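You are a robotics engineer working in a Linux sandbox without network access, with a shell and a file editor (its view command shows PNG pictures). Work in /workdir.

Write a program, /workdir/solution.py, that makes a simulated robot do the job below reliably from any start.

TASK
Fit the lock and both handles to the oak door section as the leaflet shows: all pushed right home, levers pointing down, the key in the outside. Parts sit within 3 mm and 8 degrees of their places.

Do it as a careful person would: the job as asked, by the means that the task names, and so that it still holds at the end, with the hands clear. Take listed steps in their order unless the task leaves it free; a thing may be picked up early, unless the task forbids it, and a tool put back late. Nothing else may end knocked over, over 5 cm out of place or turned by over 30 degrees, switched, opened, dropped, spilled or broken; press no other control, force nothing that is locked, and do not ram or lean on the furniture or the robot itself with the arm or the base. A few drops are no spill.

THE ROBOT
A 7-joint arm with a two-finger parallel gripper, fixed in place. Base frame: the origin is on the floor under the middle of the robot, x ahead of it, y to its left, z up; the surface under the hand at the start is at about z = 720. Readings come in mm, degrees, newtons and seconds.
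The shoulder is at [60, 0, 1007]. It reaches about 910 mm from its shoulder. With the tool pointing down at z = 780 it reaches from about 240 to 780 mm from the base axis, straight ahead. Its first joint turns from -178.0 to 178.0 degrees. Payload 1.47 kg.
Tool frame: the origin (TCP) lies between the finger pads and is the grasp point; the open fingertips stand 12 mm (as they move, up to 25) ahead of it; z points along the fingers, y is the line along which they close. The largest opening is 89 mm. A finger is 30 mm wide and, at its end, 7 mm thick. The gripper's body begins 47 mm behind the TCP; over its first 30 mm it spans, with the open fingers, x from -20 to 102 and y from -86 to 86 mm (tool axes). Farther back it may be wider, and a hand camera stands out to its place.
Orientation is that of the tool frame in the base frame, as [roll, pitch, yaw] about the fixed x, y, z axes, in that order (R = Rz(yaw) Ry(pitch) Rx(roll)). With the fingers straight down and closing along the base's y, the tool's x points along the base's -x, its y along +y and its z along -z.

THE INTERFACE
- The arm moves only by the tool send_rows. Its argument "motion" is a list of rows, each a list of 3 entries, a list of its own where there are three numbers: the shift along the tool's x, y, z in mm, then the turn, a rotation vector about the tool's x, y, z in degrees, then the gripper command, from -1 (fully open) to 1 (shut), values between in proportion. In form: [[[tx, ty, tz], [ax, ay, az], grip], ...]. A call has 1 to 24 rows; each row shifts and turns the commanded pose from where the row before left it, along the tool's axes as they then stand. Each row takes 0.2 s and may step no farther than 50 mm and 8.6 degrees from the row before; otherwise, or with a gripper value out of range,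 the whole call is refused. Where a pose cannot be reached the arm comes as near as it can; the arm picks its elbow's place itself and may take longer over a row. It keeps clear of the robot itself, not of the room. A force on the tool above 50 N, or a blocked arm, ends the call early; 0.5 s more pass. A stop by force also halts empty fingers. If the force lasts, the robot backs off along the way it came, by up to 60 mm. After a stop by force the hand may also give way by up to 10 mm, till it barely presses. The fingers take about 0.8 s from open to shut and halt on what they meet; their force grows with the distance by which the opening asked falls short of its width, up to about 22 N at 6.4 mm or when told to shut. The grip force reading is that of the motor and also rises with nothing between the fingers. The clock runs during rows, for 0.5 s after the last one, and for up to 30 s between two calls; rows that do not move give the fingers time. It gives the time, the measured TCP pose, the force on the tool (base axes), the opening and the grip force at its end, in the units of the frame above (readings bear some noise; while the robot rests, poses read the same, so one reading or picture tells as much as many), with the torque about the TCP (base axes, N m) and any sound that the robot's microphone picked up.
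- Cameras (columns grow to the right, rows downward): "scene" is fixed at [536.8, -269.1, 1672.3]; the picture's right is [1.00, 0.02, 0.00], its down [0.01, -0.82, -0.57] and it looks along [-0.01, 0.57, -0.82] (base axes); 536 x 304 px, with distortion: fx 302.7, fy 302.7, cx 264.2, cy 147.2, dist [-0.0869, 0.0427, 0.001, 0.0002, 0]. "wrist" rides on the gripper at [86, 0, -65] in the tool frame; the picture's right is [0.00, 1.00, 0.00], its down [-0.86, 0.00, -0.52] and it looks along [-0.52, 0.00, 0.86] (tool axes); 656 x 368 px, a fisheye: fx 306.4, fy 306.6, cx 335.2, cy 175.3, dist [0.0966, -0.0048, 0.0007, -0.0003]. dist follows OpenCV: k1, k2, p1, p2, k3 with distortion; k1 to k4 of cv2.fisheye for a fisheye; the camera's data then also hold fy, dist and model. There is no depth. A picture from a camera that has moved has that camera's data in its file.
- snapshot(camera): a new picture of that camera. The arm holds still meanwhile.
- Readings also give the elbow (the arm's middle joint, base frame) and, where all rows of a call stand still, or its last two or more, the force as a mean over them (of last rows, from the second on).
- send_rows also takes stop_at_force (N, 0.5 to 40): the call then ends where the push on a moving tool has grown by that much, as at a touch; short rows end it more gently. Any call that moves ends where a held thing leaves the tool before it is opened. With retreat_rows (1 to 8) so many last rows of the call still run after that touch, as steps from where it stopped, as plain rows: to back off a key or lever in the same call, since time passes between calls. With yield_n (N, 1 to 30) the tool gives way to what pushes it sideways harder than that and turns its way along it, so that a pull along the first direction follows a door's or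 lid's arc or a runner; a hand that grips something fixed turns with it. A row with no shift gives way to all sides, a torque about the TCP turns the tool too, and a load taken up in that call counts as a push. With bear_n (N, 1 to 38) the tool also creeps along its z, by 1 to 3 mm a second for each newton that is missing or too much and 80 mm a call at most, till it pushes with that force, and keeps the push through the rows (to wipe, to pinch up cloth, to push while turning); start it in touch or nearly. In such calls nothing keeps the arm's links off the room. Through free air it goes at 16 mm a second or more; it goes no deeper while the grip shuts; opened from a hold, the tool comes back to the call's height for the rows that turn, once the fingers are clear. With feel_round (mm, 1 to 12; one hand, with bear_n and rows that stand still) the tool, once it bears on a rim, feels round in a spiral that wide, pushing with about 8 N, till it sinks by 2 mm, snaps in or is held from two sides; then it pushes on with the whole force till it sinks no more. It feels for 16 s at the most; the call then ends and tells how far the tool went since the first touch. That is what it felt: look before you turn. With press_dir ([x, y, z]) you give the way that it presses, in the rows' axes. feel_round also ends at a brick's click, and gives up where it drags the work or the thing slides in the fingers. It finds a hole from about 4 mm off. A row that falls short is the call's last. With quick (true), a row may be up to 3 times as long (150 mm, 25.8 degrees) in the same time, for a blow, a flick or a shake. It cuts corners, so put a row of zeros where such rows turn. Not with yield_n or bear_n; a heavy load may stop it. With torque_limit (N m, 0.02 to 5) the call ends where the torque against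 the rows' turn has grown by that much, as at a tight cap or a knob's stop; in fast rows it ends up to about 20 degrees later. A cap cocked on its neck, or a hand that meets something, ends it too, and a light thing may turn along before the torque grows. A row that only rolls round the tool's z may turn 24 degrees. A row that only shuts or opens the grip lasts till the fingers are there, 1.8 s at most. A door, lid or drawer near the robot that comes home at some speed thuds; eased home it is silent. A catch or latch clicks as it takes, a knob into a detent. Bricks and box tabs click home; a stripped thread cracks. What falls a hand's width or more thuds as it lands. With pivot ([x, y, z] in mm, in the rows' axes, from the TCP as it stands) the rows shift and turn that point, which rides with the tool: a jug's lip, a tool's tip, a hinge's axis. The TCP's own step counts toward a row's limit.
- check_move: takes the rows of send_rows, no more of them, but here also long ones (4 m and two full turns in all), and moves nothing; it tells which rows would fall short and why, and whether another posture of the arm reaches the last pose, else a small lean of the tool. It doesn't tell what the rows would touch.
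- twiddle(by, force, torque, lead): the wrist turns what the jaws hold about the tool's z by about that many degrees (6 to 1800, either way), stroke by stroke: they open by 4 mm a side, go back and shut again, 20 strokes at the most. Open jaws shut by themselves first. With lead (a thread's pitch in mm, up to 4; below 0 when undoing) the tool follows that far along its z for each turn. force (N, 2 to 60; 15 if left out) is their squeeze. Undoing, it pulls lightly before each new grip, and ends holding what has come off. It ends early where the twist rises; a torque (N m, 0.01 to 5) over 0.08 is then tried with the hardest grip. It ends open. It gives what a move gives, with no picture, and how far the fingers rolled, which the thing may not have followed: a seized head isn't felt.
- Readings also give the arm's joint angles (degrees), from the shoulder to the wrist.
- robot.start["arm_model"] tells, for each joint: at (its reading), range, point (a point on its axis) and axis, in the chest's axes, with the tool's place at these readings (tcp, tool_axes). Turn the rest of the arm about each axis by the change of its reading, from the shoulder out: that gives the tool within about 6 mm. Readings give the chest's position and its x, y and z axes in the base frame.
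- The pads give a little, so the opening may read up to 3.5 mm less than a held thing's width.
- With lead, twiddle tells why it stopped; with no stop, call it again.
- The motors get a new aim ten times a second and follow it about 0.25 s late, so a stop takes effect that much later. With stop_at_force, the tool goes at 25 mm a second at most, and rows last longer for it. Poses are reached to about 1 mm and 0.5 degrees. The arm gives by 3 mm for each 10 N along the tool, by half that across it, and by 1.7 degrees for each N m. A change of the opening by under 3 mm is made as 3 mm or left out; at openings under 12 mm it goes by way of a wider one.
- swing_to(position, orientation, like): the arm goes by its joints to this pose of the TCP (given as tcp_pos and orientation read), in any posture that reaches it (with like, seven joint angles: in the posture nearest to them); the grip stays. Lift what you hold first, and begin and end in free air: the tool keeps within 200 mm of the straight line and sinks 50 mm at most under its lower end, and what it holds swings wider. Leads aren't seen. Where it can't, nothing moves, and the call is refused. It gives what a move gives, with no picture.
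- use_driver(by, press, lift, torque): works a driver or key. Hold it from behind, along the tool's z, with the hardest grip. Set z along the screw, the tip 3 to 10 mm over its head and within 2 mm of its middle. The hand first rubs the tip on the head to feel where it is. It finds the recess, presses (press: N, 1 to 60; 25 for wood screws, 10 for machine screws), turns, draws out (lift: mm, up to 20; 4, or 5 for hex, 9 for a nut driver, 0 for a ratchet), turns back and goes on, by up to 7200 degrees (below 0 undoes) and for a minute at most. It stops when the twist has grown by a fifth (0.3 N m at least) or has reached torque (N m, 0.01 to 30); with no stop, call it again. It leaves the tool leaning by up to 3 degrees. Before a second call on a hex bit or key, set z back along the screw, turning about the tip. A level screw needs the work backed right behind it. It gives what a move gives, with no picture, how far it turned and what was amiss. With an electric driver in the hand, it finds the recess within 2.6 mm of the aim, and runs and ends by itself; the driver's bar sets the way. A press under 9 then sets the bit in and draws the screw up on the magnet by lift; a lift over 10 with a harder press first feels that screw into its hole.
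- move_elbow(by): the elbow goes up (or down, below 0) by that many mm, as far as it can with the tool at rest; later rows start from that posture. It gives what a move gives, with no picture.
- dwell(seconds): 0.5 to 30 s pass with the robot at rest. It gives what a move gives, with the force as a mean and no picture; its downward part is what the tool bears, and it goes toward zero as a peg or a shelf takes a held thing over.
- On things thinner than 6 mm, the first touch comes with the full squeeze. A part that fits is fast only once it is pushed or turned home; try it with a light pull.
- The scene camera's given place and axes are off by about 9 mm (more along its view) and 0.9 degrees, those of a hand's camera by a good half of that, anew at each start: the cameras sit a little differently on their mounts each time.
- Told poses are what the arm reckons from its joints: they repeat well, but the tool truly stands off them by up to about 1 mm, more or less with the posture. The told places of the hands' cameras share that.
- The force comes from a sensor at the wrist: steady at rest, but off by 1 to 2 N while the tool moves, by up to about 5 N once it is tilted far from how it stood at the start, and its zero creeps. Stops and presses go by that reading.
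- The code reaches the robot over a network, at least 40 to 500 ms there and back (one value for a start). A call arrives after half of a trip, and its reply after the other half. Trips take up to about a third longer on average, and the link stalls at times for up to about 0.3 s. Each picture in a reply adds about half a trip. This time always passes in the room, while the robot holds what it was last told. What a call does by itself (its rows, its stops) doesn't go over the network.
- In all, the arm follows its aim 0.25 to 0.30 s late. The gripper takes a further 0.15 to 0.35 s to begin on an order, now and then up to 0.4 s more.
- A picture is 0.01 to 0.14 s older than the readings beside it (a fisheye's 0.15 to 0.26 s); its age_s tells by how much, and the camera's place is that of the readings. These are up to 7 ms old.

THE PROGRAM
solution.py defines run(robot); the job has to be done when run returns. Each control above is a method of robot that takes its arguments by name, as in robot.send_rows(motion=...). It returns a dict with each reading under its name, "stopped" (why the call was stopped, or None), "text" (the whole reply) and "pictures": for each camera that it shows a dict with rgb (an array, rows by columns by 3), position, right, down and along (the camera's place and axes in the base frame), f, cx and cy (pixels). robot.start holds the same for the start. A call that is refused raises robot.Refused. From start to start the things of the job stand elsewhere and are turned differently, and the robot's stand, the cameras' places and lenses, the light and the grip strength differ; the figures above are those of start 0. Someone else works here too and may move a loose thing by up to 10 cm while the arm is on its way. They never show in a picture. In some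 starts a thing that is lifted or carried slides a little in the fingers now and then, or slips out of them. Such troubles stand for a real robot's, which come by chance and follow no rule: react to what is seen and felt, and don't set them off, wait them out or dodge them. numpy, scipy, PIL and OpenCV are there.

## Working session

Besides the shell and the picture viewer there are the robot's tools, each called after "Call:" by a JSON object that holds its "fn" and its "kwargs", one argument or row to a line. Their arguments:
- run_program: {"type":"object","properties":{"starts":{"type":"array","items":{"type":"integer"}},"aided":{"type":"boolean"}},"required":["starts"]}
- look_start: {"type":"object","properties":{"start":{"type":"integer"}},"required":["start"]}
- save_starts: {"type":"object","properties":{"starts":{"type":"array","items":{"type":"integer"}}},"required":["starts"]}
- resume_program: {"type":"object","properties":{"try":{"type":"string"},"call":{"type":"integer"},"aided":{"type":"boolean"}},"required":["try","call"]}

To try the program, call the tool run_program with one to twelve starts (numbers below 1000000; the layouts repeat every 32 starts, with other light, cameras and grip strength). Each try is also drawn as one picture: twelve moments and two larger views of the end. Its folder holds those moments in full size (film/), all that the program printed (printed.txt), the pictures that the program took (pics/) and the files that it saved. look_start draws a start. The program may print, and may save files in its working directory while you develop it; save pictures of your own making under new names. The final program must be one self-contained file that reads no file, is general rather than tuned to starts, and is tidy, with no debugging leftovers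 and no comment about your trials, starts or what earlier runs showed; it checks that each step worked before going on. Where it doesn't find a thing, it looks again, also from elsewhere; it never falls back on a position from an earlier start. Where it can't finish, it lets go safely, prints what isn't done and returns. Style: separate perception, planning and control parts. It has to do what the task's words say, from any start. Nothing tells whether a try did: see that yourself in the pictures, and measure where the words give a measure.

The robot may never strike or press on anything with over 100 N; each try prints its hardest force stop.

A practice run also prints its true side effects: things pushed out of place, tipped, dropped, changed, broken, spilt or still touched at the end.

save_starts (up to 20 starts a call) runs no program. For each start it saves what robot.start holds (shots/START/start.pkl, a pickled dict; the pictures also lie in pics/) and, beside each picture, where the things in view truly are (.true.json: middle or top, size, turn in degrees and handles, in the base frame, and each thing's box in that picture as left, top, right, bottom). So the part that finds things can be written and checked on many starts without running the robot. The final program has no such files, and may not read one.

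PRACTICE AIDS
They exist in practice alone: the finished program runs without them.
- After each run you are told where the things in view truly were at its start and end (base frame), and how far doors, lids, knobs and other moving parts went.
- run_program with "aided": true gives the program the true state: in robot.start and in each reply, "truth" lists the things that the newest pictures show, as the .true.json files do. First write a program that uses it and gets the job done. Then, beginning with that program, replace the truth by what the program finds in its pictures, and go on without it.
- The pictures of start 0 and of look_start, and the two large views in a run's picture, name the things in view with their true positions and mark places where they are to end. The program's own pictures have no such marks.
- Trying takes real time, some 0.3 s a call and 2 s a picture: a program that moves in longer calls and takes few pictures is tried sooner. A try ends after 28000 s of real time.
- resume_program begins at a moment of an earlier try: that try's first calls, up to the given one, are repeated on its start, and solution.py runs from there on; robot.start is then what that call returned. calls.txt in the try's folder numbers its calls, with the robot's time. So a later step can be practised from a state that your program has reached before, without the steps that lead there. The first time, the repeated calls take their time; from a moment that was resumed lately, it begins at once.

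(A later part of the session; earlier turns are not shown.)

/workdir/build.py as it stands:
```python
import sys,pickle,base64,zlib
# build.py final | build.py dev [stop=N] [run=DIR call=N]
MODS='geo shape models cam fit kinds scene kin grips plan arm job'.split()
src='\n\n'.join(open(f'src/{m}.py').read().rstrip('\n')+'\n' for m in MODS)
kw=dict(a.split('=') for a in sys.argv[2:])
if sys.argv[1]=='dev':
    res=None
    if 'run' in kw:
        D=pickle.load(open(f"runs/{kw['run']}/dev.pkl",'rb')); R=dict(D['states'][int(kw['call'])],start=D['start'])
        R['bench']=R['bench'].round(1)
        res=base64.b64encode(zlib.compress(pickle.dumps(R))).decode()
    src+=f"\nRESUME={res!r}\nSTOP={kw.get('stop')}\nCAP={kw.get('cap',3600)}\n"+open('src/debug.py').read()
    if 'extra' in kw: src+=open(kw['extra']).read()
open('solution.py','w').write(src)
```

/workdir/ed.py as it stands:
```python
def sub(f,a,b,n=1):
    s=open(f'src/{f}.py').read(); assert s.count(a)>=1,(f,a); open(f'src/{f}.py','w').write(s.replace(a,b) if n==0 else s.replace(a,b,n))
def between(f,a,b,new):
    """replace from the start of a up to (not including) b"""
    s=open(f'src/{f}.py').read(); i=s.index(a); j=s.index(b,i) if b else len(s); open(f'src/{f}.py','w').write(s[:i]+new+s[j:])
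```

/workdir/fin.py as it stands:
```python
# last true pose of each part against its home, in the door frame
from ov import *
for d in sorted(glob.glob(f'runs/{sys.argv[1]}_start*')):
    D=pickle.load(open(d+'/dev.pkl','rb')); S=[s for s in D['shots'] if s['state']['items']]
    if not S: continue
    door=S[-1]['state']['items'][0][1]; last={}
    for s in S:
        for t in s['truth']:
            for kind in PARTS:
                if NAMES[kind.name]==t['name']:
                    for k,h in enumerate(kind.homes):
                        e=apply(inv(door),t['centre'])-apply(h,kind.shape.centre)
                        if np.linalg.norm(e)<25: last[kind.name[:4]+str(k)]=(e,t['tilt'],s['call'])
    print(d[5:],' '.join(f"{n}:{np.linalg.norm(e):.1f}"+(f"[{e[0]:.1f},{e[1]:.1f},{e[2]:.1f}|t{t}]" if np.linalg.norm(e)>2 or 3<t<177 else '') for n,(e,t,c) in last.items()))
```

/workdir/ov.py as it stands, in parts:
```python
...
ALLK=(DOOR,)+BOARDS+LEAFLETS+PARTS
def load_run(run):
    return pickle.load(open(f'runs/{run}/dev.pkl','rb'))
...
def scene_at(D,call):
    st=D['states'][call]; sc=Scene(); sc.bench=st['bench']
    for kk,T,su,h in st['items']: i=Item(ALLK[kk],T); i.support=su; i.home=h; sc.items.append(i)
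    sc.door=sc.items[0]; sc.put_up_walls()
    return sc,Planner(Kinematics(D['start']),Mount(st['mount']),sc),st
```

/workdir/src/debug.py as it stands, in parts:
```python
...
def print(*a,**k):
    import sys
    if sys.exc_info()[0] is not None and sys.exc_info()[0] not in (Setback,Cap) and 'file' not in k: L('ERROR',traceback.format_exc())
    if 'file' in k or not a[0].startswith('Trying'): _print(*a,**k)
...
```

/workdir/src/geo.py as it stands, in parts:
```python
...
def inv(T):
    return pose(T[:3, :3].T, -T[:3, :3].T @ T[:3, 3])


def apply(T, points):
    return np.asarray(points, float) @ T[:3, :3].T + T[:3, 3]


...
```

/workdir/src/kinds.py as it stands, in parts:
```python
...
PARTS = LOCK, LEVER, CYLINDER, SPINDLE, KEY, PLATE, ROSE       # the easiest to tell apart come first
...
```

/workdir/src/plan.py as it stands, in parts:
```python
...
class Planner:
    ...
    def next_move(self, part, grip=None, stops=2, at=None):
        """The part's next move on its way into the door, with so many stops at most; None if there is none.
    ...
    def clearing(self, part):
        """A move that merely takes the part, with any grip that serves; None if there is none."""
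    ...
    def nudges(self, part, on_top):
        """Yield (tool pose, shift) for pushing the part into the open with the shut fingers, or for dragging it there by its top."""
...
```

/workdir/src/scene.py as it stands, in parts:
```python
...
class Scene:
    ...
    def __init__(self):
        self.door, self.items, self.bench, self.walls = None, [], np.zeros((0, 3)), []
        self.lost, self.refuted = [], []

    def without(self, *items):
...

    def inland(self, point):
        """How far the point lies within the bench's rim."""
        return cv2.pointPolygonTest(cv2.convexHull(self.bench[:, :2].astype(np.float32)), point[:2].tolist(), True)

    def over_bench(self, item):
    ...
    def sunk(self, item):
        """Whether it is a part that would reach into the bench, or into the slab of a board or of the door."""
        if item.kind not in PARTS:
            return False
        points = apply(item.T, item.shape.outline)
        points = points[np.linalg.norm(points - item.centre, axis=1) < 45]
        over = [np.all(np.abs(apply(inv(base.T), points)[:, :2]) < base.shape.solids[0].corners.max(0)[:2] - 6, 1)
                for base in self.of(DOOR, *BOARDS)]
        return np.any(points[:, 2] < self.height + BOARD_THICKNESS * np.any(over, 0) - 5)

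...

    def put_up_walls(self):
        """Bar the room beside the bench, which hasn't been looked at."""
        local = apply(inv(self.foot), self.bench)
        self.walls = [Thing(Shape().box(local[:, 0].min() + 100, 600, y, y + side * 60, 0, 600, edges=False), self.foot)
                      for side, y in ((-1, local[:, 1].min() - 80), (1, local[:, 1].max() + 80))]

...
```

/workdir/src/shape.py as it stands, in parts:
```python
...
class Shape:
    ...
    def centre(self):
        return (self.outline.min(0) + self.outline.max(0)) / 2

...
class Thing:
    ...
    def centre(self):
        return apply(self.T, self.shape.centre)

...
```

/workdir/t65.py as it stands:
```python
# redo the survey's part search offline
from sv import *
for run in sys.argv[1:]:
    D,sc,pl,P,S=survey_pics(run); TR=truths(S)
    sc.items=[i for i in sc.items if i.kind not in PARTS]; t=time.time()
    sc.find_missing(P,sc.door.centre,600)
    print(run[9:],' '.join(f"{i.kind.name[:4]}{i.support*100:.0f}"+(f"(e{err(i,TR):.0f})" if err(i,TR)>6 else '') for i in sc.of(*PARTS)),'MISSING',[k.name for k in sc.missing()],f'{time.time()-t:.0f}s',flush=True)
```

```bash
cd /workdir && grep -n "inland" src/*.py | cut -c1-170; sed -n 1,30p src/geo.py; cat > p3.py <<'E'
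from ed import *
sub('scene','''    def inland(self, point):
        """How far the point lies within the bench's rim."""
        return cv2.pointPolygonTest(cv2.convexHull(self.bench[:, :2].astype(np.float32)), point[:2].tolist(), True)
''','''    def inland(self, points):
        """How far the points lie within the bench's rim."""
        return -(points[..., :2] @ self.rim[:, :2].T + self.rim[:, 2]).max(-1)
''')
sub('scene','''        points = points[np.linalg.norm(points - item.centre, axis=1) < 45]
''','''        points = points[(np.linalg.norm(points - item.centre, axis=1) < 45) & (self.inland(points) > 0)]
''')
sub('scene','''        self.lost, self.refuted = [], []
''','''        self.rim, self.lost, self.refuted = None, [], []
''')
sub('scene','''    def put_up_walls(self):
        """Bar the room beside the bench, which hasn't been looked at."""
        local = apply(inv(self.foot), self.bench)
''','''    def put_up_walls(self):
        """Note the bench's rim, and bar the room beside it, which hasn't been looked at."""
        self.rim, local = ConvexHull(self.bench[:, :2]).equations, apply(inv(self.foot), self.bench)
''')
E
python3 p3.py; grep -n "ConvexHull" src/*.py | cut -c1-150;  python3 t65.py 046_start26
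```

```text
src/plan.py:429:            room = min(gaps.min(), 30) + min(self.scene.inland(middle + way) - 80, 0)
src/scene.py:51:    def inland(self, point):
src/scene.py:56:        return item.kind not in PARTS or self.inland(item.centre) > -item.shape.radius / 2
src/scene.py:80:        inland = (cdist(points, self.bench) < part.shape.radius + 25).sum(1) * BENCH_CELL ** 2 / (np.pi * (part.shape.radius + 25) ** 2)
src/scene.py:81:        worth, spots = np.minimum(room, part.shape.radius + 70) + 200 * inland - 0.25 * np.abs(radius - 520), []
import contextlib
import copy
import itertools
from collections import Counter
from functools import cached_property, lru_cache

import cv2
import numpy as np
from scipy.spatial.distance import cdist
from scipy.spatial.transform import Rotation

# =============================================================================
# Geometry: poses are 4x4 matrices, lengths are mm, angles are degrees
# =============================================================================

X, Y, Z = np.eye(3)


def unit(v):
    v = np.asarray(v, float)
    return v / np.maximum(np.linalg.norm(v, axis=-1, keepdims=True), 1e-12)


def pose(rotation=np.eye(3), position=(0, 0, 0)):
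    T = np.zeros((4, 4))
    T[:3, :3], T[:3, 3], T[3, 3] = rotation, position, 1
    return T


def shift(x, y=None, z=None):
src/scene.py:189:        self.rim, local = ConvexHull(self.bench[:, :2]).equations, apply(inv(self.foot), self.bench)Traceback (most recent call last):
  File "/workdir/t65.py", line 4, in <module>
    D,sc,pl,P,S=survey_pics(run); TR=truths(S)
                ~~~~~~~~~~~^^^^^
  File "/workdir/sv.py", line 11, in survey_pics
    sc.door=sc.items[0]; pl=Planner(Kinematics(D['start']),Mount(st['mount']),sc); P,S=pics(run,D,0,end,pl.mount); sc.map_bench(P)
                                                                                                                   ~~~~~~~~~~~~^^^
  File "<string>", line 995, in map_bench
  File "<string>", line 999, in put_up_walls
NameError: name 'ConvexHull' is not defined
```

```bash
cd /workdir && sed -i 's/^from scipy.spatial.distance import cdist/from scipy.spatial import ConvexHull\nfrom scipy.spatial.distance import cdist/' src/geo.py && python3 t65.py 046_start26 & cd /workdir; cat t51.py; grep -n "^\[.*== \|plan\|SETBACK\|DROP" runs/045_start10/log.txt | cut -c1-150 | sed -n 1,60p; wait
```

```text
from ov import *
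rng=np.random.default_rng(int(sys.argv[1])); import collections
res=collections.defaultdict(list); bad=[]
for run in sys.argv[2:]:
    D=load_run(run); L=[l for l in open(f'runs/{run}/log.txt') if '== ' in l]; seen=set()
    for l in L:
        name=l.split('== ')[1].split(' at')[0]; c=int(l[1:l.index(']')])
        if name in seen: continue
        seen.add(name)
        for trial in range(4):
            sc,pl,st=scene_at(D,c); kind=[k for k in PARTS if k.name==name][0]; part=[p for p in sc.of(kind) if p.home is None][0]; others=sc.without(part)
            for _ in range(5000):
                base=[sc.door,*sc.of(*BOARDS)][rng.choice(3,p=(.5,.25,.25))]; xy=apply(base.T,(rng.uniform(-190,190),rng.uniform(-130,130),0))
                T0=kind.rests[rng.integers(len(kind.rests))] if trial<3 else kind.tumbles[rng.integers(len(kind.tumbles))]
                if trial<3 and (kind is LOCK and T0[2,2]>.9 or kind.wheel and abs(T0[2,1])<.1 or kind is CYLINDER and abs(T0[2,1])>.9): continue
                for h in (0,8.8,10.7):
                    part.T=shift(xy[0],xy[1],sc.height+h)@T0; g=min(part.clearance(o,30) for o in others)
                    if g>=0: break
                if g>=0 and (g<25 if trial<3 else g<3) and np.abs(sc.bench-part.centre)[:,:2].max(1).min()<(60 if h==0 else 200): break
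            t=time.process_time(); m=pl.next_move(part); t1=time.process_time()-t; how='plan'
            if m is None: m=pl.clearing(part); how='clear' if m else 'NONE'
            res[name].append(f"{how if how!='plan' else ''}{m.cost if m else 0:.0f}{'t' if trial==3 else ''}({time.process_time()-t:.0f}s)")
            if how!='plan': bad.append((run,c,name,part.T)); print(run,c,name,how,apply(inv(base.T),part.centre).round(),base.kind.name,'up',part.T[2,:3],flush=True)
for k,v in res.items(): print(k,*v)
pickle.dump(bad,open(f'bad{sys.argv[1]}.pkl','wb'))
3:[30] == lock at [-16. 387.  51.] clock 76 cpu 75 wall 450
5:[36]  plan HOME0 c1.4 take 15/141 0.0 leave 15/166 1.2 sh15 0s
31:[89] == cylinder at [   6. -368.   31.] clock 203 cpu 79 wall 556
33:[96]  plan HOME0 c2.3 take 0/-62 0.4 leave 0/-100 1.5 sh12 3s
42:[110] DROP cylinder [ -7. -77. 236.]
43:[114] SETBACK the cylinder slipped from the fingers
44:[114] == search ['cylinder'] ['cylinder']
52:[130] == cylinder at [ 143. -160.    7.] clock 281 cpu 92 wall 639
54:[137]  plan NONE 0s
59:[147] SETBACK the fingers had no room at the cylinder
60:[147] == spindle at [  79. -352.   27.] clock 334 cpu 94 wall 681
62:[154]  plan HOME0 c1.7 take 0/112 0.0 leave 0/-99 1.7 sh39 2s
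71:[168] DROP spindle [  75. -255.  167.]
72:[172] SETBACK the spindle slipped from the fingers
73:[172] == search ['spindle'] ['spindle']
76:[180] == spindle at [  77. -268.   25.] clock 394 cpu 102 wall 757
78:[188]  plan HOME0 c2.9 take 0/-125 0.9 leave 0/-99 1.7 sh39 0s
87:[205] SETBACK the spindle slipped from the fingers
88:[205] == search ['spindle'] ['spindle']
96:[221] == spindle at [-19. -92.   3.] clock 472 cpu 115 wall 849
98:[229]  plan HOME0 c3.1 take 0/-24 1.1 leave 0/-99 1.7 sh39 0s
127:[293] == cylinder at [  67. -155.    7.] clock 622 cpu 120 wall 1031
129:[300]  plan NONE 20s
149:[335] == cylinder at [  31. -151.    8.] clock 725 cpu 144 wall 1160
151:[343]  plan NONE 21s
171:[378] == cylinder at [  31. -151.    8.] clock 829 cpu 168 wall 1277
173:[386]  plan NONE 24s
193:[421] == cylinder at [  31. -151.    8.] clock 936 cpu 197 wall 1432
195:[429]  plan NONE 22s
215:[464] == cylinder at [  31. -151.    8.] clock 1043 cpu 224 wall 1560
217:[472]  plan NONE 23s
237:[507] == cylinder at [  31. -151.    8.] clock 1149 cpu 251 wall 1689
239:[515]  plan NONE 24s
259:[550] == cylinder at [  31. -151.    8.] clock 1257 cpu 280 wall 1840
261:[558]  plan NONE 25s
281:[593] == cylinder at [  31. -151.    8.] clock 1365 cpu 309 wall 2015
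283:[601]  plan NONE 23s
303:[636] == cylinder at [  31. -151.    8.] clock 1471 cpu 336 wall 2146
305:[644]  plan NONE 25s
325:[679] == cylinder at [  31. -151.    8.] clock 1579 cpu 365 wall 2302
327:[687]  plan NONE 24s
347:[722] == cylinder at [  31. -151.    8.] clock 1686 cpu 393 wall 2445
349:[730]  plan NONE 24s
369:[765] == cylinder at [  31. -151.    8.] clock 1792 cpu 421 wall 2583
371:[773]  plan NONE 24s
391:[808] == cylinder at [  31. -151.    8.] clock 1898 cpu 449 wall 2728
393:[816]  plan NONE 22s
413:[851] == cylinder at [  31. -151.    8.] clock 2003 cpu 475 wall 2842
415:[859]  plan NONE 23s
435:[894] == cylinder at [  31. -151.    8.] clock 2108 cpu 502 wall 2964
437:[902]  plan NONE 22s
457:[937] == cylinder at [  31. -151.    8.] clock 2212 cpu 527 wall 3075
459:[945]  plan NONE 23s
479:[980] == cylinder at [  31. -151.    8.] clock 2318 cpu 554 wall 3203
481:[988]  plan NONE 23s
501:[1023] == cylinder at [  31. -151.    8.] clock 2424 cpu 581 wall 3337
503:[1031]  plan NONE 23s
523:[1066] == cylinder at [  31. -151.    8.] clock 2530 cpu 609 wall 3461
525:[1074]  plan NONE 22s
533:[1092] SETBACK the cylinder slipped from the fingers
26 keyh65 keyh66 cyli73 spin65 key77 lock60 leve51 leve50 rose57 rose54 MISSING [] 62s
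```

```bash
cd /workdir && cat > t67.py <<'E'
from ov import *
for a in sys.argv[1:]:
    run,c,name=a.split(':'); D=load_run(run); c=min(k for k in D['states'] if k>=int(c)); sc,pl,st=scene_at(D,c)
    s=[s for s in D['shots'] if s['call']>c][3]['state']
    for i,(kk,T,su,h) in zip(sc.items,s['items']):
        if ALLK[kk] is i.kind: i.T=T
    part=[p for p in sc.items if p.kind.name.startswith(name) and p.home is None and p.kind in PARTS][0]
    t=time.process_time(); m=pl.next_move(part)
    print(a,'up',part.T[2,:3],'z',round(part.centre[2]-sc.height),None if m is None else (round(m.cost,1),m.site.home),f'{time.process_time()-t:.0f}s')
    if m is None:
        print('  clearing',pl.clearing(part) is not None,'nudges',[len(list(itertools.islice(pl.nudges(part,o),2))) for o in (0,1)],f'{time.process_time()-t:.0f}s')
E
python3 t67.py 045_start10:130:cyl 045_start10:335:cyl 045_start10:593:cyl; grep "== lock" runs/045_start15/log.txt runs/045_start13/log.txt | cut -c1-100 | head -20
```

```text
045_start10:130:cyl up [ 0.14 -0.    0.99] z 7 (np.float64(2.9), 0) 2s
045_start10:335:cyl up [ 0.14 -0.    0.99] z 7 (np.float64(2.9), 0) 2s
045_start10:593:cyl up [ 0.14 -0.    0.99] z 7 (np.float64(2.9), 0) 2s
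runs/045_start15/log.txt:[30] == lock at [121. 332.  46.] clock 68 cpu 74 wall 441
runs/045_start15/log.txt:[73] == lock at [132. 314.  14.] clock 147 cpu 82 wall 515
runs/045_start15/log.txt:[81] == lock at [135. 315.   9.] clock 171 cpu 83 wall 534
runs/045_start15/log.txt:[98] == lock at [ 77. 369.  15.] clock 216 cpu 86 wall 570
runs/045_start15/log.txt:[117] == lock at [134. 314.  13.] clock 244 cpu 92 wall 604
runs/045_start15/log.txt:[130] == lock at [ 76. 370.  15.] clock 282 cpu 94 wall 634
runs/045_start15/log.txt:[147] == lock at [133. 314.  14.] clock 313 cpu 100 wall 676
runs/045_start15/log.txt:[161] == lock at [ 78. 371.  14.] clock 352 cpu 102 wall 711
runs/045_start15/log.txt:[177] == lock at [134. 314.  14.] clock 381 cpu 108 wall 756
runs/045_start15/log.txt:[191] == lock at [ 77. 371.  14.] clock 422 cpu 110 wall 792
runs/045_start15/log.txt:[207] == lock at [133. 314.  13.] clock 449 cpu 116 wall 834
runs/045_start15/log.txt:[220] == lock at [ 77. 371.  14.] clock 487 cpu 117 wall 874
runs/045_start15/log.txt:[236] == lock at [133. 313.  13.] clock 514 cpu 122 wall 916
runs/045_start15/log.txt:[249] == lock at [ 78. 370.  15.] clock 553 cpu 124 wall 956
runs/045_start15/log.txt:[265] == lock at [134. 314.  14.] clock 581 cpu 130 wall 997
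runs/045_start15/log.txt:[280] == lock at [ 77. 369.  15.] clock 626 cpu 132 wall 1040
runs/045_start15/log.txt:[297] == lock at [133. 313.  14.] clock 657 cpu 137 wall 1082
runs/045_start15/log.txt:[309] == lock at [ 24. 366.  16.] clock 702 cpu 140 wall 1118
runs/045_start15/log.txt:[323] == lock at [134. 313.  13.] clock 721 cpu 145 wall 1151
runs/045_start15/log.txt:[335] == lock at [ 24. 365.  15.] clock 766 cpu 149 wall 1195
```

```bash
cd /workdir && python3 build.py dev cap=4200
```

```text
(no output)
```

Call:
{"fn": "run_program", "kwargs": {
  "starts": [22,23,24,25,26,27,28,29,30,31,13,15],
  "aided": true
}}

```text
start 22: the program ran to its end; ended at 2237 s after 1252 calls; force stops 0; side effects: none; picture: runs/047_start22/film.png
truly, at the start (base frame, mm): sash lock middle [231.0, 585.0, 763.0], turned -46.0 degrees; square spindle middle [772.0, 106.0, 747.0], turned -47.0 degrees; lock cylinder middle [724.0, 48.0, 751.0], turned -47.0 degrees; lever rose middle [176.0, 336.0, 745.0], turned 32.0 degrees; keyhole plate middle [394.0, 461.0, 754.0], turned -51.0 degrees; steel lever middle [416.0, 374.0, 740.0], turned -110.0 degrees; lever rose middle [551.0, 460.0, 745.0], turned -86.0 degrees; keyhole plate middle [652.0, 96.0, 754.0], turned -47.0 degrees; steel lever middle [486.0, 120.0, 737.0], turned 51.0 degrees; door key middle [661.0, 5.0, 747.0], turned -47.0 degrees
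truly, at the end (base frame, mm): sash lock middle [513.0, 293.0, 879.0], turned -45.0 degrees; lock cylinder middle [485.0, 266.0, 860.0], turned -45.0 degrees; keyhole plate middle [466.0, 286.0, 859.0], turned -45.0 degrees; steel lever middle [496.0, 361.0, 806.0], turned 135.0 degrees; lever rose middle [524.0, 333.0, 860.0], turned 135.0 degrees; steel lever middle [581.0, 275.0, 806.0], turned -45.0 degrees; lock board middle [350.0, 484.0, 752.0], turned -51.0 degrees
truly, parts that move: brown sample box lid flap turns from 90 (shut) to 0 (open) degrees: 0 at the start, 0 to 0 on the way, 0 at the end; brown sample box left lid wing turns from 90 (shut) to 0 (open) degrees: 0 at the start, 0 to 0 on the way, 0 at the end; brown sample box lid turns from 90 (shut) to 0 (open) degrees: 0 at the start, 0 to 0 on the way, 0 at the end; brown sample box right lid wing turns from 90 (shut) to 0 (open) degrees: 0 at the start, 0 to 0 on the way, 0 at the end
All parts are fitted and home.

start 23: the program ran to its end; ended at 2017 s after 1033 calls; force stops 0; side effects: none; picture: runs/047_start23/film.png
truly, at the start (base frame, mm): sash lock middle [266.0, 634.0, 772.0], turned 140.0 degrees; square spindle middle [695.0, 236.0, 747.0], turned -48.0 degrees; lock cylinder middle [647.0, 178.0, 751.0], turned -48.0 degrees; lever rose middle [271.0, 428.0, 731.0], turned 150.0 degrees; keyhole plate middle [269.0, 566.0, 754.0], turned -40.0 degrees; steel lever middle [271.0, 357.0, 729.0], turned 132.0 degrees; lever rose middle [532.0, 261.0, 745.0], turned 163.0 degrees; keyhole plate middle [575.0, 228.0, 754.0], turned -48.0 degrees; steel lever middle [461.0, 235.0, 740.0], turned -174.0 degrees; door key middle [583.0, 137.0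, 747.0], turned -48.0 degrees
truly, at the end (base frame, mm): sash lock middle [442.0, 364.0, 879.0], turned -45.0 degrees; lock cylinder middle [415.0, 337.0, 860.0], turned -45.0 degrees; lever rose middle [453.0, 404.0, 860.0], turned 135.0 degrees; keyhole plate middle [396.0, 357.0, 859.0], turned -45.0 degrees; steel lever middle [424.0, 432.0, 807.0], turned 135.0 degrees; lever rose middle [482.0, 375.0, 860.0], turned -45.0 degrees; keyhole plate middle [435.0, 318.0, 859.0], turned -45.0 degrees; steel lever middle [512.0, 346.0, 807.0], turned -45.0 degrees; door key middle [444.0, 318.0, 859.0], turned -45.0 degrees; lock board middle [222.0, 579.0, 752.0], turned -40.0 degrees; leaflet middle [780.0, 392.0, 853.0], turned -44.0 degrees
truly, parts that move: brown sample box lid flap turns from 90 (shut) to 0 (open) degrees: 0 at the start, 0 to 0 on the way, 0 at the end
All parts are fitted and home.

start 24: the program ran to its end; ended at 1971 s after 1007 calls; force stops 0; side effects: none; picture: runs/047_start24/film.png
truly, at the start (base frame, mm): sash lock middle [280.0, 684.0, 772.0], turned -28.0 degrees; square spindle middle [684.0, 236.0, 747.0], turned -36.0 degrees; lock cylinder middle [648.0, 170.0, 751.0], turned -36.0 degrees; lever rose middle [437.0, 311.0, 745.0], turned 114.0 degrees; keyhole plate middle [292.0, 599.0, 754.0], turned -40.0 degrees; steel lever middle [285.0, 459.0, 739.0], turned 58.0 degrees; lever rose middle [521.0, 45.0, 754.0], turned 46.0 degrees; keyhole plate middle [567.0, 204.0, 754.0], turned -36.0 degrees; steel lever middle [335.0, 191.0, 729.0], turned 13.0 degrees; door key middle [593.0, 117.0, 747.0], turned -36.0 degrees
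truly, at the end (base frame, mm): sash lock middle [406.0, 399.0, 879.0], turned -45.0 degrees; lock cylinder middle [379.0, 372.0, 860.0], turned -45.0 degrees; lever rose middle [447.0, 410.0, 860.0], turned -45.0 degrees; keyhole plate middle [360.0, 392.0, 859.0], turned -44.0 degrees; steel lever middle [475.0, 382.0, 806.0], turned -45.0 degrees; lever rose middle [418.0, 439.0, 860.0], turned 135.0 degrees; keyhole plate middle [399.0, 353.0, 859.0], turned -45.0 degrees; steel lever middle [389.0, 466.0, 807.0], turned 136.0 degrees; door key middle [408.0, 352.0, 859.0], turned -45.0 degrees; lock board middle [244.0, 613.0, 752.0], turned -40.0 degrees
truly, parts that move: brown sample box lid flap turns from 90 (shut) to 0 (open) degrees: 0 at the start, 0 to 0 on the way, 0 at the end; brown sample box right lid wing turns from 90 (shut) to 0 (open) degrees: 0 at the start, 0 to 0 on the way, 0 at the end
All parts are fitted and home.

start 25: the program ran to its end; ended at 1908 s after 874 calls; force stops 0; side effects: none; picture: runs/047_start25/film.png
truly, at the start (base frame, mm): sash lock middle [409.0, 196.0, 772.0], turned 106.0 degrees; square spindle middle [559.0, -497.0, 747.0], turned -88.0 degrees; lock cylinder middle [484.0, -509.0, 751.0], turned -88.0 degrees; lever rose middle [640.0, 88.0, 745.0], turned -128.0 degrees; keyhole plate middle [453.0, 67.0, 754.0], turned -90.0 degrees; steel lever middle [279.0, -43.0, 729.0], turned 107.0 degrees; lever rose middle [430.0, -342.0, 731.0], turned -58.0 degrees; keyhole plate middle [461.0, -425.0, 754.0], turned -88.0 degrees; steel lever middle [380.0, -324.0, 734.0], turned -175.0 degrees; door key middle [409.0, -499.0, 747.0], turned -88.0 degrees
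truly, at the end (base frame, mm): sash lock middle [470.0, -155.0, 879.0], turned -90.0 degrees; lock cylinder middle [432.0, -155.0, 860.0], turned -90.0 degrees; lever rose middle [506.0, -134.0, 860.0], turned 90.0 degrees; keyhole plate middle [432.0, -127.0, 859.0], turned -90.0 degrees; steel lever middle [505.0, -216.0, 806.0], turned -90.0 degrees; steel lever middle [506.0, -95.0, 807.0], turned 91.0 degrees; lock board middle [433.0, 112.0, 752.0], turned -90.0 degrees; leaflet middle [727.0, -381.0, 853.0], turned -91.0 degrees
truly, parts that move: brown sample box lid flap turns from 90 (shut) to 0 (open) degrees: 0 at the start, 0 to 0 on the way, 0 at the end; brown sample box right lid wing turns from 90 (shut) to 0 (open) degrees: 0 at the start, 0 to 0 on the way, 0 at the end; brown sample box lid turns from 90 (shut) to 0 (open) degrees: 0 at the start, 0 to 0 on the way, 0 at the end; brown sample box left lid wing turns from 90 (shut) to 0 (open) degrees: 0 at the start, 0 to 0 on the way, 0 at the end
All parts are fitted and home.

start 26: the program ran to its end; ended at 654 s after 254 calls; force stops 0; side effects: none; picture: runs/047_start26/film.png
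truly, at the start (base frame, mm): sash lock middle [147.0, 680.0, 731.0], turned 141.0 degrees; square spindle middle [760.0, 237.0, 747.0], turned -45.0 degrees; lock cylinder middle [714.0, 177.0, 751.0], turned -45.0 degrees; lever rose middle [447.0, 576.0, 745.0], turned -145.0 degrees; keyhole plate middle [301.0, 562.0, 754.0], turned -45.0 degrees; steel lever middle [246.0, 393.0, 729.0], turned 125.0 degrees; lever rose middle [531.0, 265.0, 745.0], turned -29.0 degrees; keyhole plate middle [640.0, 223.0, 754.0], turned -45.0 degrees; steel lever middle [413.0, 155.0, 712.0], turned 150.0 degrees; door key middle [652.0, 132.0, 747.0], turned -45.0 degrees; lock board middle [255.0, 580.0, 752.0], turned -45.0 degrees
truly, at the end (base frame, mm): sash lock middle [175.0, 703.0, 731.0], turned 141.0 degrees; square spindle middle [760.0, 237.0, 747.0], turned -45.0 degrees; lock cylinder middle [714.0, 177.0, 751.0], turned -45.0 degrees; lever rose middle [447.0, 576.0, 745.0], turned -145.0 degrees; keyhole plate middle [301.0, 562.0, 754.0], turned -45.0 degrees; steel lever middle [246.0, 393.0, 729.0], turned 125.0 degrees; lever rose middle [531.0, 265.0, 745.0], turned -29.0 degrees; keyhole plate middle [640.0, 223.0, 754.0], turned -45.0 degrees; steel lever middle [413.0, 155.0, 712.0], turned 150.0 degrees; door key middle [652.0, 132.0, 747.0], turned -45.0 degrees; leaflet middle [101.0, 819.0, 838.0], turned -136.0 degrees; lock board middle [255.0, 580.0, 752.0], turned -45.0 degrees; ring roll middle [-138.0, 923.0, 736.0], turned -45.0 degrees; short divider middle [-129.0, 1016.0, 747.0], turned -45.0 degrees; short divider middle [-97.0, 1048.0, 747.0], turned -45.0 degrees; short board holder middle [-81.0, 1064.0, 730.0], turned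 -135.0 degrees
Not fitted: lock, cylinder, spindle, keyhole plate, keyhole plate, rose, rose, lever, lever, key.

start 27: the program ran to its end; ended at 1663 s after 934 calls; force stops 0; side effects: none; picture: runs/047_start27/film.png
truly, at the start (base frame, mm): sash lock middle [186.0, 634.0, 772.0], turned -41.0 degrees; square spindle middle [702.0, 185.0, 747.0], turned -50.0 degrees; lock cylinder middle [650.0, 129.0, 751.0], turned -50.0 degrees; lever rose middle [213.0, 472.0, 754.0], turned -43.0 degrees; keyhole plate middle [251.0, 563.0, 754.0], turned -41.0 degrees; steel lever middle [273.0, 363.0, 729.0], turned -169.0 degrees; lever rose middle [741.0, 81.0, 745.0], turned -2.0 degrees; keyhole plate middle [581.0, 181.0, 754.0], turned -50.0 degrees; steel lever middle [425.0, 201.0, 731.0], turned 144.0 degrees; door key middle [585.0, 90.0, 747.0], turned -50.0 degrees
truly, at the end (base frame, mm): sash lock middle [442.0, 364.0, 879.0], turned -45.0 degrees; lock cylinder middle [414.0, 338.0, 860.0], turned -45.0 degrees; lever rose middle [482.0, 375.0, 860.0], turned -45.0 degrees; keyhole plate middle [434.0, 318.0, 859.0], turned -45.0 degrees; steel lever middle [424.0, 433.0, 806.0], turned 135.0 degrees; lever rose middle [453.0, 404.0, 860.0], turned 135.0 degrees; keyhole plate middle [396.0, 356.0, 859.0], turned -46.0 degrees; steel lever middle [510.0, 345.0, 807.0], turned -45.0 degrees; door key middle [442.0, 318.0, 859.0], turned -46.0 degrees; lock board middle [204.0, 578.0, 752.0], turned -41.0 degrees; leaflet middle [786.0, 367.0, 853.0], turned -46.0 degrees
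truly, parts that move: brown sample box lid flap turns from 90 (shut) to 0 (open) degrees: 0 at the start, 0 to 0 on the way, 0 at the end
All parts are fitted and home.

start 28: the program ran to its end; ended at 1627 s after 881 calls; force stops 0; side effects: none; picture: runs/047_start28/film.png
truly, at the start (base frame, mm): sash lock middle [187.0, 760.0, 772.0], turned -46.0 degrees; square spindle middle [680.0, 239.0, 747.0], turned -46.0 degrees; lock cylinder middle [633.0, 180.0, 751.0], turned -46.0 degrees; lever rose middle [235.0, 583.0, 745.0], turned 91.0 degrees; keyhole plate middle [245.0, 685.0, 754.0], turned -46.0 degrees; steel lever middle [108.0, 524.0, 734.0], turned -152.0 degrees; lever rose middle [415.0, 92.0, 745.0], turned -87.0 degrees; keyhole plate middle [560.0, 228.0, 754.0], turned -46.0 degrees; steel lever middle [438.0, 205.0, 729.0], turned 160.0 degrees; door key middle [570.0, 137.0, 747.0], turned -46.0 degrees
truly, at the end (base frame, mm): sash lock middle [372.0, 435.0, 879.0], turned -45.0 degrees; lock cylinder middle [345.0, 408.0, 860.0], turned -45.0 degrees; lever rose middle [382.0, 475.0, 860.0], turned 135.0 degrees; keyhole plate middle [325.0, 427.0, 859.0], turned -45.0 degrees; steel lever middle [355.0, 503.0, 806.0], turned 134.0 degrees; lever rose middle [411.0, 446.0, 860.0], turned -45.0 degrees; keyhole plate middle [364.0, 389.0, 859.0], turned -45.0 degrees; steel lever middle [440.0, 417.0, 806.0], turned -45.0 degrees; door key middle [373.0, 389.0, 859.0], turned -45.0 degrees; lock board middle [200.0, 703.0, 752.0], turned -46.0 degrees; leaflet middle [711.0, 452.0, 853.0], turned -45.0 degrees
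truly, parts that move: brown sample box lid flap turns from 90 (shut) to 0 (open) degrees: 0 at the start, 0 to 0 on the way, 0 at the end; brown sample box right lid wing turns from 90 (shut) to 0 (open) degrees: 0 at the start, 0 to 0 on the way, 0 at the end
All parts are fitted and home.

start 29: the program ran to its end; ended at 4211 s after 1840 calls; force stops 0; side effects: lockset lever in on the floor; picture: runs/047_start29/film.png
truly, at the start (base frame, mm): sash lock middle [337.0, 576.0, 772.0], turned 124.0 degrees; square spindle middle [707.0, 146.0, 747.0], turned -43.0 degrees; lock cylinder middle [663.0, 84.0, 751.0], turned -43.0 degrees; lever rose middle [418.0, 534.0, 754.0], turned -120.0 degrees; keyhole plate middle [362.0, 512.0, 754.0], turned -55.0 degrees; steel lever middle [206.0, 359.0, 729.0], turned -56.0 degrees; lever rose middle [579.0, -27.0, 754.0], turned -129.0 degrees; keyhole plate middle [588.0, 128.0, 754.0], turned -43.0 degrees; steel lever middle [392.0, 89.0, 729.0], turned 9.0 degrees; door key middle [603.0, 38.0, 747.0], turned -43.0 degrees
truly, at the end (base frame, mm): sash lock middle [442.0, 293.0, 879.0], turned -45.0 degrees; keyhole plate middle [396.0, 285.0, 859.0], turned -45.0 degrees; lever rose middle [453.0, 334.0, 860.0], turned 135.0 degrees; door key middle [600.0, 43.0, 747.0], turned -45.0 degrees; lock board middle [320.0, 537.0, 752.0], turned -55.0 degrees; leaflet middle [70.0, 710.0, 838.0], turned -135.0 degrees; brown sample box lid flap middle [657.0, 720.0, 721.0], turned to 0.0 degrees (shut 90.0, open 0.0)
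truly, parts that move: brown sample box lid flap turns from 90 (shut) to 0 (open) degrees: 0 at the start, 0 to 0 on the way, 0 at the end; brown sample box right lid wing turns from 90 (shut) to 0 (open) degrees: 0 at the start, 0 to 0 on the way, 0 at the end; brown sample box lid turns from 90 (shut) to 0 (open) degrees: 0 at the start, 0 to 0 on the way, 0 at the end
^^^^
  File "solution.py", line 2496, in g
    if G.clock>CAP and not G.capped: G.capped=1; L('CAP'); raise Cap()
                                                           ^^^^^^^^^^^
<run_path>.Cap

start 30: the program ran to its end; ended at 1771 s after 922 calls; force stops 0; side effects: none; picture: runs/047_start30/film.png
truly, at the start (base frame, mm): sash lock middle [156.0, 617.0, 763.0], turned 137.0 degrees; square spindle middle [694.0, 186.0, 747.0], turned -48.0 degrees; lock cylinder middle [644.0, 129.0, 751.0], turned -48.0 degrees; lever rose middle [386.0, 472.0, 745.0], turned -73.0 degrees; keyhole plate middle [297.0, 515.0, 754.0], turned -48.0 degrees; steel lever middle [217.0, 418.0, 791.0], turned 132.0 degrees; lever rose middle [495.0, 143.0, 754.0], turned -163.0 degrees; keyhole plate middle [573.0, 179.0, 754.0], turned -48.0 degrees; steel lever middle [435.0, 202.0, 729.0], turned -46.0 degrees; door key middle [580.0, 88.0, 747.0], turned -48.0 degrees; lock board middle [252.0, 535.0, 752.0], turned -48.0 degrees
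truly, at the end (base frame, mm): sash lock middle [442.0, 364.0, 879.0], turned -45.0 degrees; lock cylinder middle [415.0, 337.0, 860.0], turned -45.0 degrees; steel lever middle [511.0, 347.0, 806.0], turned -45.0 degrees; lever rose middle [453.0, 404.0, 860.0], turned 135.0 degrees; keyhole plate middle [396.0, 357.0, 859.0], turned -45.0 degrees; steel lever middle [424.0, 433.0, 806.0], turned 135.0 degrees; lock board middle [252.0, 534.0, 752.0], turned -48.0 degrees
truly, parts that move: brown sample box lid flap turns from 90 (shut) to 0 (open) degrees: 0 at the start, 0 to 0 on the way, 0 at the end
All parts are fitted and home.

start 31: the program ran to its end; ended at 663 s after 243 calls; force stops 0; side effects: none; picture: runs/047_start31/film.png
truly, at the start (base frame, mm): sash lock middle [441.0, 715.0, 763.0], turned -102.0 degrees; square spindle middle [753.0, 230.0, 747.0], turned -33.0 degrees; lock cylinder middle [721.0, 161.0, 751.0], turned -33.0 degrees; lever rose middle [358.0, 607.0, 754.0], turned -41.0 degrees; keyhole plate middle [311.0, 558.0, 754.0], turned -28.0 degrees; steel lever middle [268.0, 439.0, 791.0], turned 152.0 degrees; lever rose middle [477.0, 225.0, 745.0], turned -14.0 degrees; keyhole plate middle [639.0, 191.0, 754.0], turned -33.0 degrees; steel lever middle [556.0, 96.0, 791.0], turned -33.0 degrees; door key middle [670.0, 105.0, 747.0], turned -33.0 degrees
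truly, at the end (base frame, mm): sash lock middle [483.0, 778.0, 729.0], turned -98.0 degrees; square spindle middle [753.0, 230.0, 747.0], turned -33.0 degrees; lock cylinder middle [721.0, 161.0, 751.0], turned -33.0 degrees; lever rose middle [358.0, 607.0, 754.0], turned -41.0 degrees; keyhole plate middle [311.0, 558.0, 754.0], turned -28.0 degrees; steel lever middle [268.0, 439.0, 791.0], turned 152.0 degrees; lever rose middle [477.0, 225.0, 745.0], turned -14.0 degrees; lock board middle [262.0, 561.0, 752.0], turned -28.0 degrees; leaflet middle [823.0, 405.0, 853.0], turned -45.0 degrees
truly, parts that move: brown sample box lid flap turns from 90 (shut) to 0 (open) degrees: 0 at the start, 0 to 0 on the way, 0 at the end; brown sample box right lid wing turns from 90 (shut) to 0 (open) degrees: 0 at the start, 0 to 0 on the way, 0 at the end; brown sample box lid turns from 90 (shut) to 0 (open) degrees: 0 at the start, 0 to 0 on the way, 0 at the end; brown sample box left lid wing turns from 90 (shut) to 0 (open) degrees: 0 at the start, 0 to 0 on the way, 0 at the end; brown sample box back wall turns from 90 (shut) to 0 (open) degrees: -0 at the start, -0 to -0 on the way, -0 at the end; brown sample box right back ear turns from 90 (shut) to 0 (open) degrees: 0 at the start, 0 to 0 on the way, 0 at the end
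Not fitted: lock, cylinder, spindle, keyhole plate, keyhole plate, rose, rose, lever, lever, key.

start 13: the program ran to its end; ended at 2840 s after 1109 calls; force stops 0; side effects: none; picture: runs/047_start13/film.png
truly, at the start (base frame, mm): sash lock middle [519.0, 260.0, 772.0], turned -86.0 degrees; square spindle middle [643.0, -324.0, 747.0], turned -81.0 degrees; lock cylinder middle [570.0, -346.0, 751.0], turned -81.0 degrees; lever rose middle [336.0, 161.0, 745.0], turned -157.0 degrees; keyhole plate middle [528.0, 202.0, 754.0], turned -98.0 degrees; steel lever middle [402.0, 201.0, 791.0], turned 82.0 degrees; lever rose middle [455.0, -208.0, 745.0], turned -15.0 degrees; keyhole plate middle [537.0, -265.0, 754.0], turned -81.0 degrees; steel lever middle [366.0, -218.0, 729.0], turned 103.0 degrees; door key middle [494.0, -345.0, 747.0], turned -81.0 degrees
truly, at the end (base frame, mm): sash lock middle [570.0, -5.0, 879.0], turned -90.0 degrees; square spindle middle [606.0, -5.0, 860.0], turned 90.0 degrees; keyhole plate middle [532.0, -32.0, 859.0], turned -90.0 degrees; steel lever middle [384.0, 213.0, 791.0], turned 22.0 degrees; lever rose middle [606.0, -26.0, 860.0], turned -90.0 degrees; steel lever middle [607.0, -63.0, 804.0], turned -90.0 degrees; door key middle [494.0, -346.0, 747.0], turned -81.0 degrees; leaflet middle [819.0, -206.0, 853.0], turned -91.0 degrees; cylinder board middle [524.0, -313.0, 752.0], turned -81.0 degrees; leaflet middle [1041.0, -225.0, 853.0], turned 90.0 degrees
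truly, parts that move: brown sample box lid flap turns from 90 (shut) to 0 (open) degrees: 0 at the start, 0 to 0 on the way, 0 at the end; brown sample box left lid wing turns from 90 (shut) to 0 (open) degrees: 0 at the start, 0 to 0 on the way, 0 at the end
Not fitted: lever, key.

start 15: the program ran to its end; ended at 1780 s after 1057 calls; force stops 0; side effects: none; picture: runs/047_start15/film.png
truly, at the start (base frame, mm): sash lock middle [290.0, 684.0, 768.0], turned -99.0 degrees; square spindle middle [741.0, 162.0, 747.0], turned -47.0 degrees; lock cylinder middle [692.0, 104.0, 751.0], turned -47.0 degrees; lever rose middle [241.0, 317.0, 745.0], turned 32.0 degrees; keyhole plate middle [416.0, 559.0, 754.0], turned -48.0 degrees; steel lever middle [335.0, 463.0, 791.0], turned 132.0 degrees; lever rose middle [517.0, 293.0, 745.0], turned -62.0 degrees; keyhole plate middle [620.0, 153.0, 754.0], turned -47.0 degrees; steel lever middle [440.0, 206.0, 729.0], turned -22.0 degrees; door key middle [628.0, 63.0, 747.0], turned -47.0 degrees
truly, at the end (base frame, mm): sash lock middle [442.0, 364.0, 879.0], turned -45.0 degrees; lock cylinder middle [414.0, 338.0, 860.0], turned -46.0 degrees; lever rose middle [453.0, 404.0, 860.0], turned 135.0 degrees; keyhole plate middle [396.0, 356.0, 859.0], turned -45.0 degrees; steel lever middle [510.0, 346.0, 806.0], turned -46.0 degrees; lever rose middle [482.0, 375.0, 860.0], turned -45.0 degrees; keyhole plate middle [434.0, 318.0, 859.0], turned -45.0 degrees; steel lever middle [425.0, 432.0, 806.0], turned 135.0 degrees; door key middle [442.0, 318.0, 859.0], turned -46.0 degrees; lock board middle [371.0, 579.0, 752.0], turned -48.0 degrees; leaflet middle [782.0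, 361.0, 853.0], turned -47.0 degrees
truly, parts that move: brown sample box lid flap turns from 90 (shut) to 0 (open) degrees: 0 at the start, 0 to 0 on the way, 0 at the end; brown sample box right lid wing turns from 90 (shut) to 0 (open) degrees: 0 at the start, 0 to 0 on the way, 0 at the end; brown sample box lid turns from 90 (shut) to 0 (open) degrees: 0 at the start, 0 to 0 on the way, 0 at the end
All parts are fitted and home.
```

```bash
cd /workdir; python3 fin.py 047; ./lg 047_start26 | cut -c1-170 | head -90
```

```text
047_start13 lock0:1.6 cyli0:1.3 spin0:1.5 keyh1:2.7[-0.7,2.1,-1.5|t0] keyh0:2.0 rose1:1.8 rose0:1.3 leve0:6.0[0.5,4.5,-4.0|t4]
047_start15 lock0:1.2 cyli0:1.2 spin0:1.5 rose0:0.9 keyh0:1.8 keyh1:1.9 rose1:1.1 leve0:2.1[-0.3,-0.2,-2.1|t1] leve1:2.7[0.5,-1.6,-2.1|t1] key0:1.9
047_start22 lock0:1.6 cyli0:1.5 spin0:1.0 keyh0:1.7 keyh1:1.1 rose1:1.8 rose0:1.4 leve0:2.3[-1.4,-1.1,-1.4|t1] leve1:2.9[-0.5,-2.5,-1.3|t1] key0:1.9
047_start23 lock0:1.0 cyli0:1.0 spin0:1.0 keyh0:1.2 keyh1:1.4 rose1:1.0 rose0:1.0 leve0:1.1 leve1:1.9 key0:1.0
047_start24 lock0:0.9 cyli0:0.7 spin0:1.0 keyh0:1.2 keyh1:1.4 rose0:0.4 rose1:0.8 leve0:1.5 leve1:2.2[-1.3,-1.7,-0.6|t1] key0:1.5
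047_start25 lock0:0.6 cyli0:0.3 spin0:0.4 keyh1:1.7 keyh0:1.1 rose0:0.2 rose1:0.7 leve0:2.0[-1.2,0.5,-1.5|t1] leve1:1.0 key0:1.1
047_start26 
047_start27 lock0:0.7 cyli0:1.8 spin0:4.6[-0.4,-4.6,0.1|t0] keyh1:1.3 keyh0:1.3 rose0:0.7 rose1:0.5 leve0:1.8 leve1:1.6 key0:2.1[-1.0,1.5,-1.0|t2]
047_start28 lock0:1.0 cyli0:0.9 spin0:0.5 keyh0:1.3 keyh1:1.2 rose1:0.4 rose0:0.3 leve0:1.6 leve1:2.5[0.5,-1.9,-1.6|t1] key0:1.3
047_start29 lock0:0.5 cyli0:1.3 spin0:0.5 keyh1:1.1 keyh0:1.2 rose1:0.6 rose0:0.3 leve0:4.6[-1.0,3.0,-3.3|t4]
047_start30 lock0:0.6 cyli0:0.7 spin0:1.3 rose0:0.7 keyh1:1.1 keyh0:1.4 rose1:0.9 leve0:1.5 leve1:1.0 key0:1.5
047_start31 
[27]  found lock cyli leaf leaf keyh keyh cyli spin key lock leve leve rose rose 110s
[36] survey door [476.9 399.4 909.5] 0.75 lock 0.70 cyli 0.69 leaf 0.71 leaf 0.60 keyh 0.67 keyh 0.67 cyli 0.72 spin 0.67 key 0.76 lock 0.61 leve 0.50 leve 0.51 rose 0.56
[36] == lock at [-36. 431.  12.] clock 83 cpu 126 wall 730
[42]  review 3 leafle 0.63 d1.7/0 lock 0.58 d2.6/2 1s
[42]  plan NONE 2s
[42]  clearing NONE 1s
[42]  clearing NONE 1s
[42]  nudge lock [-36. 432.   9.]
[50]  nudged [ -9. 430.   9.] 2s
[50] SETBACK the fingers had no room at the lock
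[50] == lock at [ -9. 430.   9.] clock 130 cpu 132 wall 773
[57]  review 3 lock 0.58 d3.4/2 0s
[57]  plan NONE 0s
[57]  clearing NONE 0s
[57]  clearing NONE 0s
[57]  nudge lock [-11. 427.   9.]
[61]   slide stop 14.2 short F [-0.7 -0.7  2.2]
[62]   press 9 moved [ 0.1 -0.1 -3.6] left [ -0.3   0.7 -14.1]
[64]  nudged [-35. 429.   9.] 3s
[64] SETBACK the fingers had no room at the lock
[64] == lock at [-35. 429.   9.] clock 165 cpu 137 wall 811
[71]  review 3 lock 0.32 d2.5/180 1s
[71]  plan NONE 1s
[71]  clearing NONE 1s
[71]  clearing NONE 1s
[71]  nudge lock [-17. 433.  10.]
[77]  nudged [  7. 421.  10.] 2s
[77] SETBACK the fingers had no room at the lock
[77] == lock at [  7. 421.  10.] clock 205 cpu 145 wall 858
[85]  review 3 lock 0.10 d5.5/5 GONE 0s
[85] == search ['lock'] ['lock']
[94]  review 6 lock b 0.72 d0.9/0 leafle 0.51 d1.7/1 keyhol 0.74 d1.0/1 1s
[94]  found lock 0.63 [-17. 433.  10.] up[-0.   1.   0.1] e1 4s
[94] SETBACK something is not where it was
[94] == lock at [-17. 433.  10.] clock 236 cpu 151 wall 896
[100]  review 3 lock 0.59 d1.0/1 0s
[100]  plan NONE 2s
[100]  clearing NONE 2s
[100]  clearing NONE 1s
[100]  nudge lock [-17. 433.   9.]
[105]   slide stop 12.0 short F [-0.1 -1.2  1.8]
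[106]   press 9 moved [ 0.1  0.6 -6.1] left [ -0.9   0.5 -11.9]
[108]  nudged [  5. 423.   9.] 2s
[108] SETBACK the fingers had no room at the lock
[108] == lock at [  5. 423.   9.] clock 285 cpu 159 wall 957
[115]  review 3 lock 0.16 d20.8/23 GONE 0s
[115] == search ['lock'] ['lock']
[125]  route None 0s q [ 74.8  55.6   3.6  24.9   8.3  90.8 -52.2]
[125]  review 6 lock b 0.72 d0.1/0 keyhol 0.73 d0.6/1 1s
[125]  found lock 0.64 [-14. 433.  10.] up[-0.   1.   0.1] e2 4s
[125] SETBACK something is not where it was
[125] == lock at [-14. 433.  10.] clock 313 cpu 164 wall 993
[132]  review 3 lock 0.59 d0.8/1 0s
[132]  plan NONE 2s
[132]  clearing NONE 1s
[132]  clearing NONE 1s
[132]  nudge lock [-14. 433.   9.]
[138]  nudged [-39. 426.   9.] 2s
[138] SETBACK the fingers had no room at the lock
[138] == lock at [-39. 426.   9.] clock 358 cpu 172 wall 1036
[152]  review 3 lock 0.26 d4.5/0 GONE 0s
[152] == search ['lock'] ['lock']
[160]  route None 0s q [ 76.5  50.    4.1  34.1  10.6  92.  -73.3]
[160]  review 6 lock b 0.70 d1.0/0 leafle 0.40 d4.2/1 keyhol 0.60 d2.0/2 1s
[160]  found lock 0.66 [-13. 433.  10.] up[-0.   1.   0.1] e1 4s
[160] SETBACK something is not where it was
[160] == lock at [-13. 433.  10.] clock 398 cpu 179 wall 1084
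[167]  review 3 lock 0.58 d0.9/1 0s
[167]  plan NONE 2s
[167]  clearing NONE 1s
[167]  clearing NONE 1s
[167]  nudge lock [-14. 433.   9.]
[172]   slide stop 12.8 short F [-0.2 -1.2  0. ]
[173]   press 9 moved [-0.2  0.8 -4.9] left [  0.2  -0.9 -13.2]
[175]  nudged [-57. 420.   9.] 2s
[175] SETBACK the fingers had no room at the lock
[175] == lock at [-57. 420.   9.] clock 450 cpu 186 wall 1132
[188]  review 3 lock 0.24 d9.9/180 GONE 1s
[188] == search ['lock'] ['lock']
[197]  route None 0s q [ 84.8  56.6   4.3  23.4   1.2  97.8 -66.9]
[197]  review 6 lock b 0.72 d0.5/0 leafle 0.47 d3.9/1 keyhol 0.62 d0.8/0 2s
[197]  found lock 0.66 [-13. 433.  10.] up[-0.   1.   0.1] e2 4s
[197] SETBACK something is not where it was
[197] == lock at [-13. 433.  10.] clock 488 cpu 193 wall 1186
[205]  review 3 lock 0.56 d0.6/1 0s
[205]  plan NONE 2s
[205]  clearing NONE 1s
[205]  clearing NONE 1s
[205]  nudge lock [-13. 433.   9.]
[211]  nudged [ 12. 422.   9.] 2s
```

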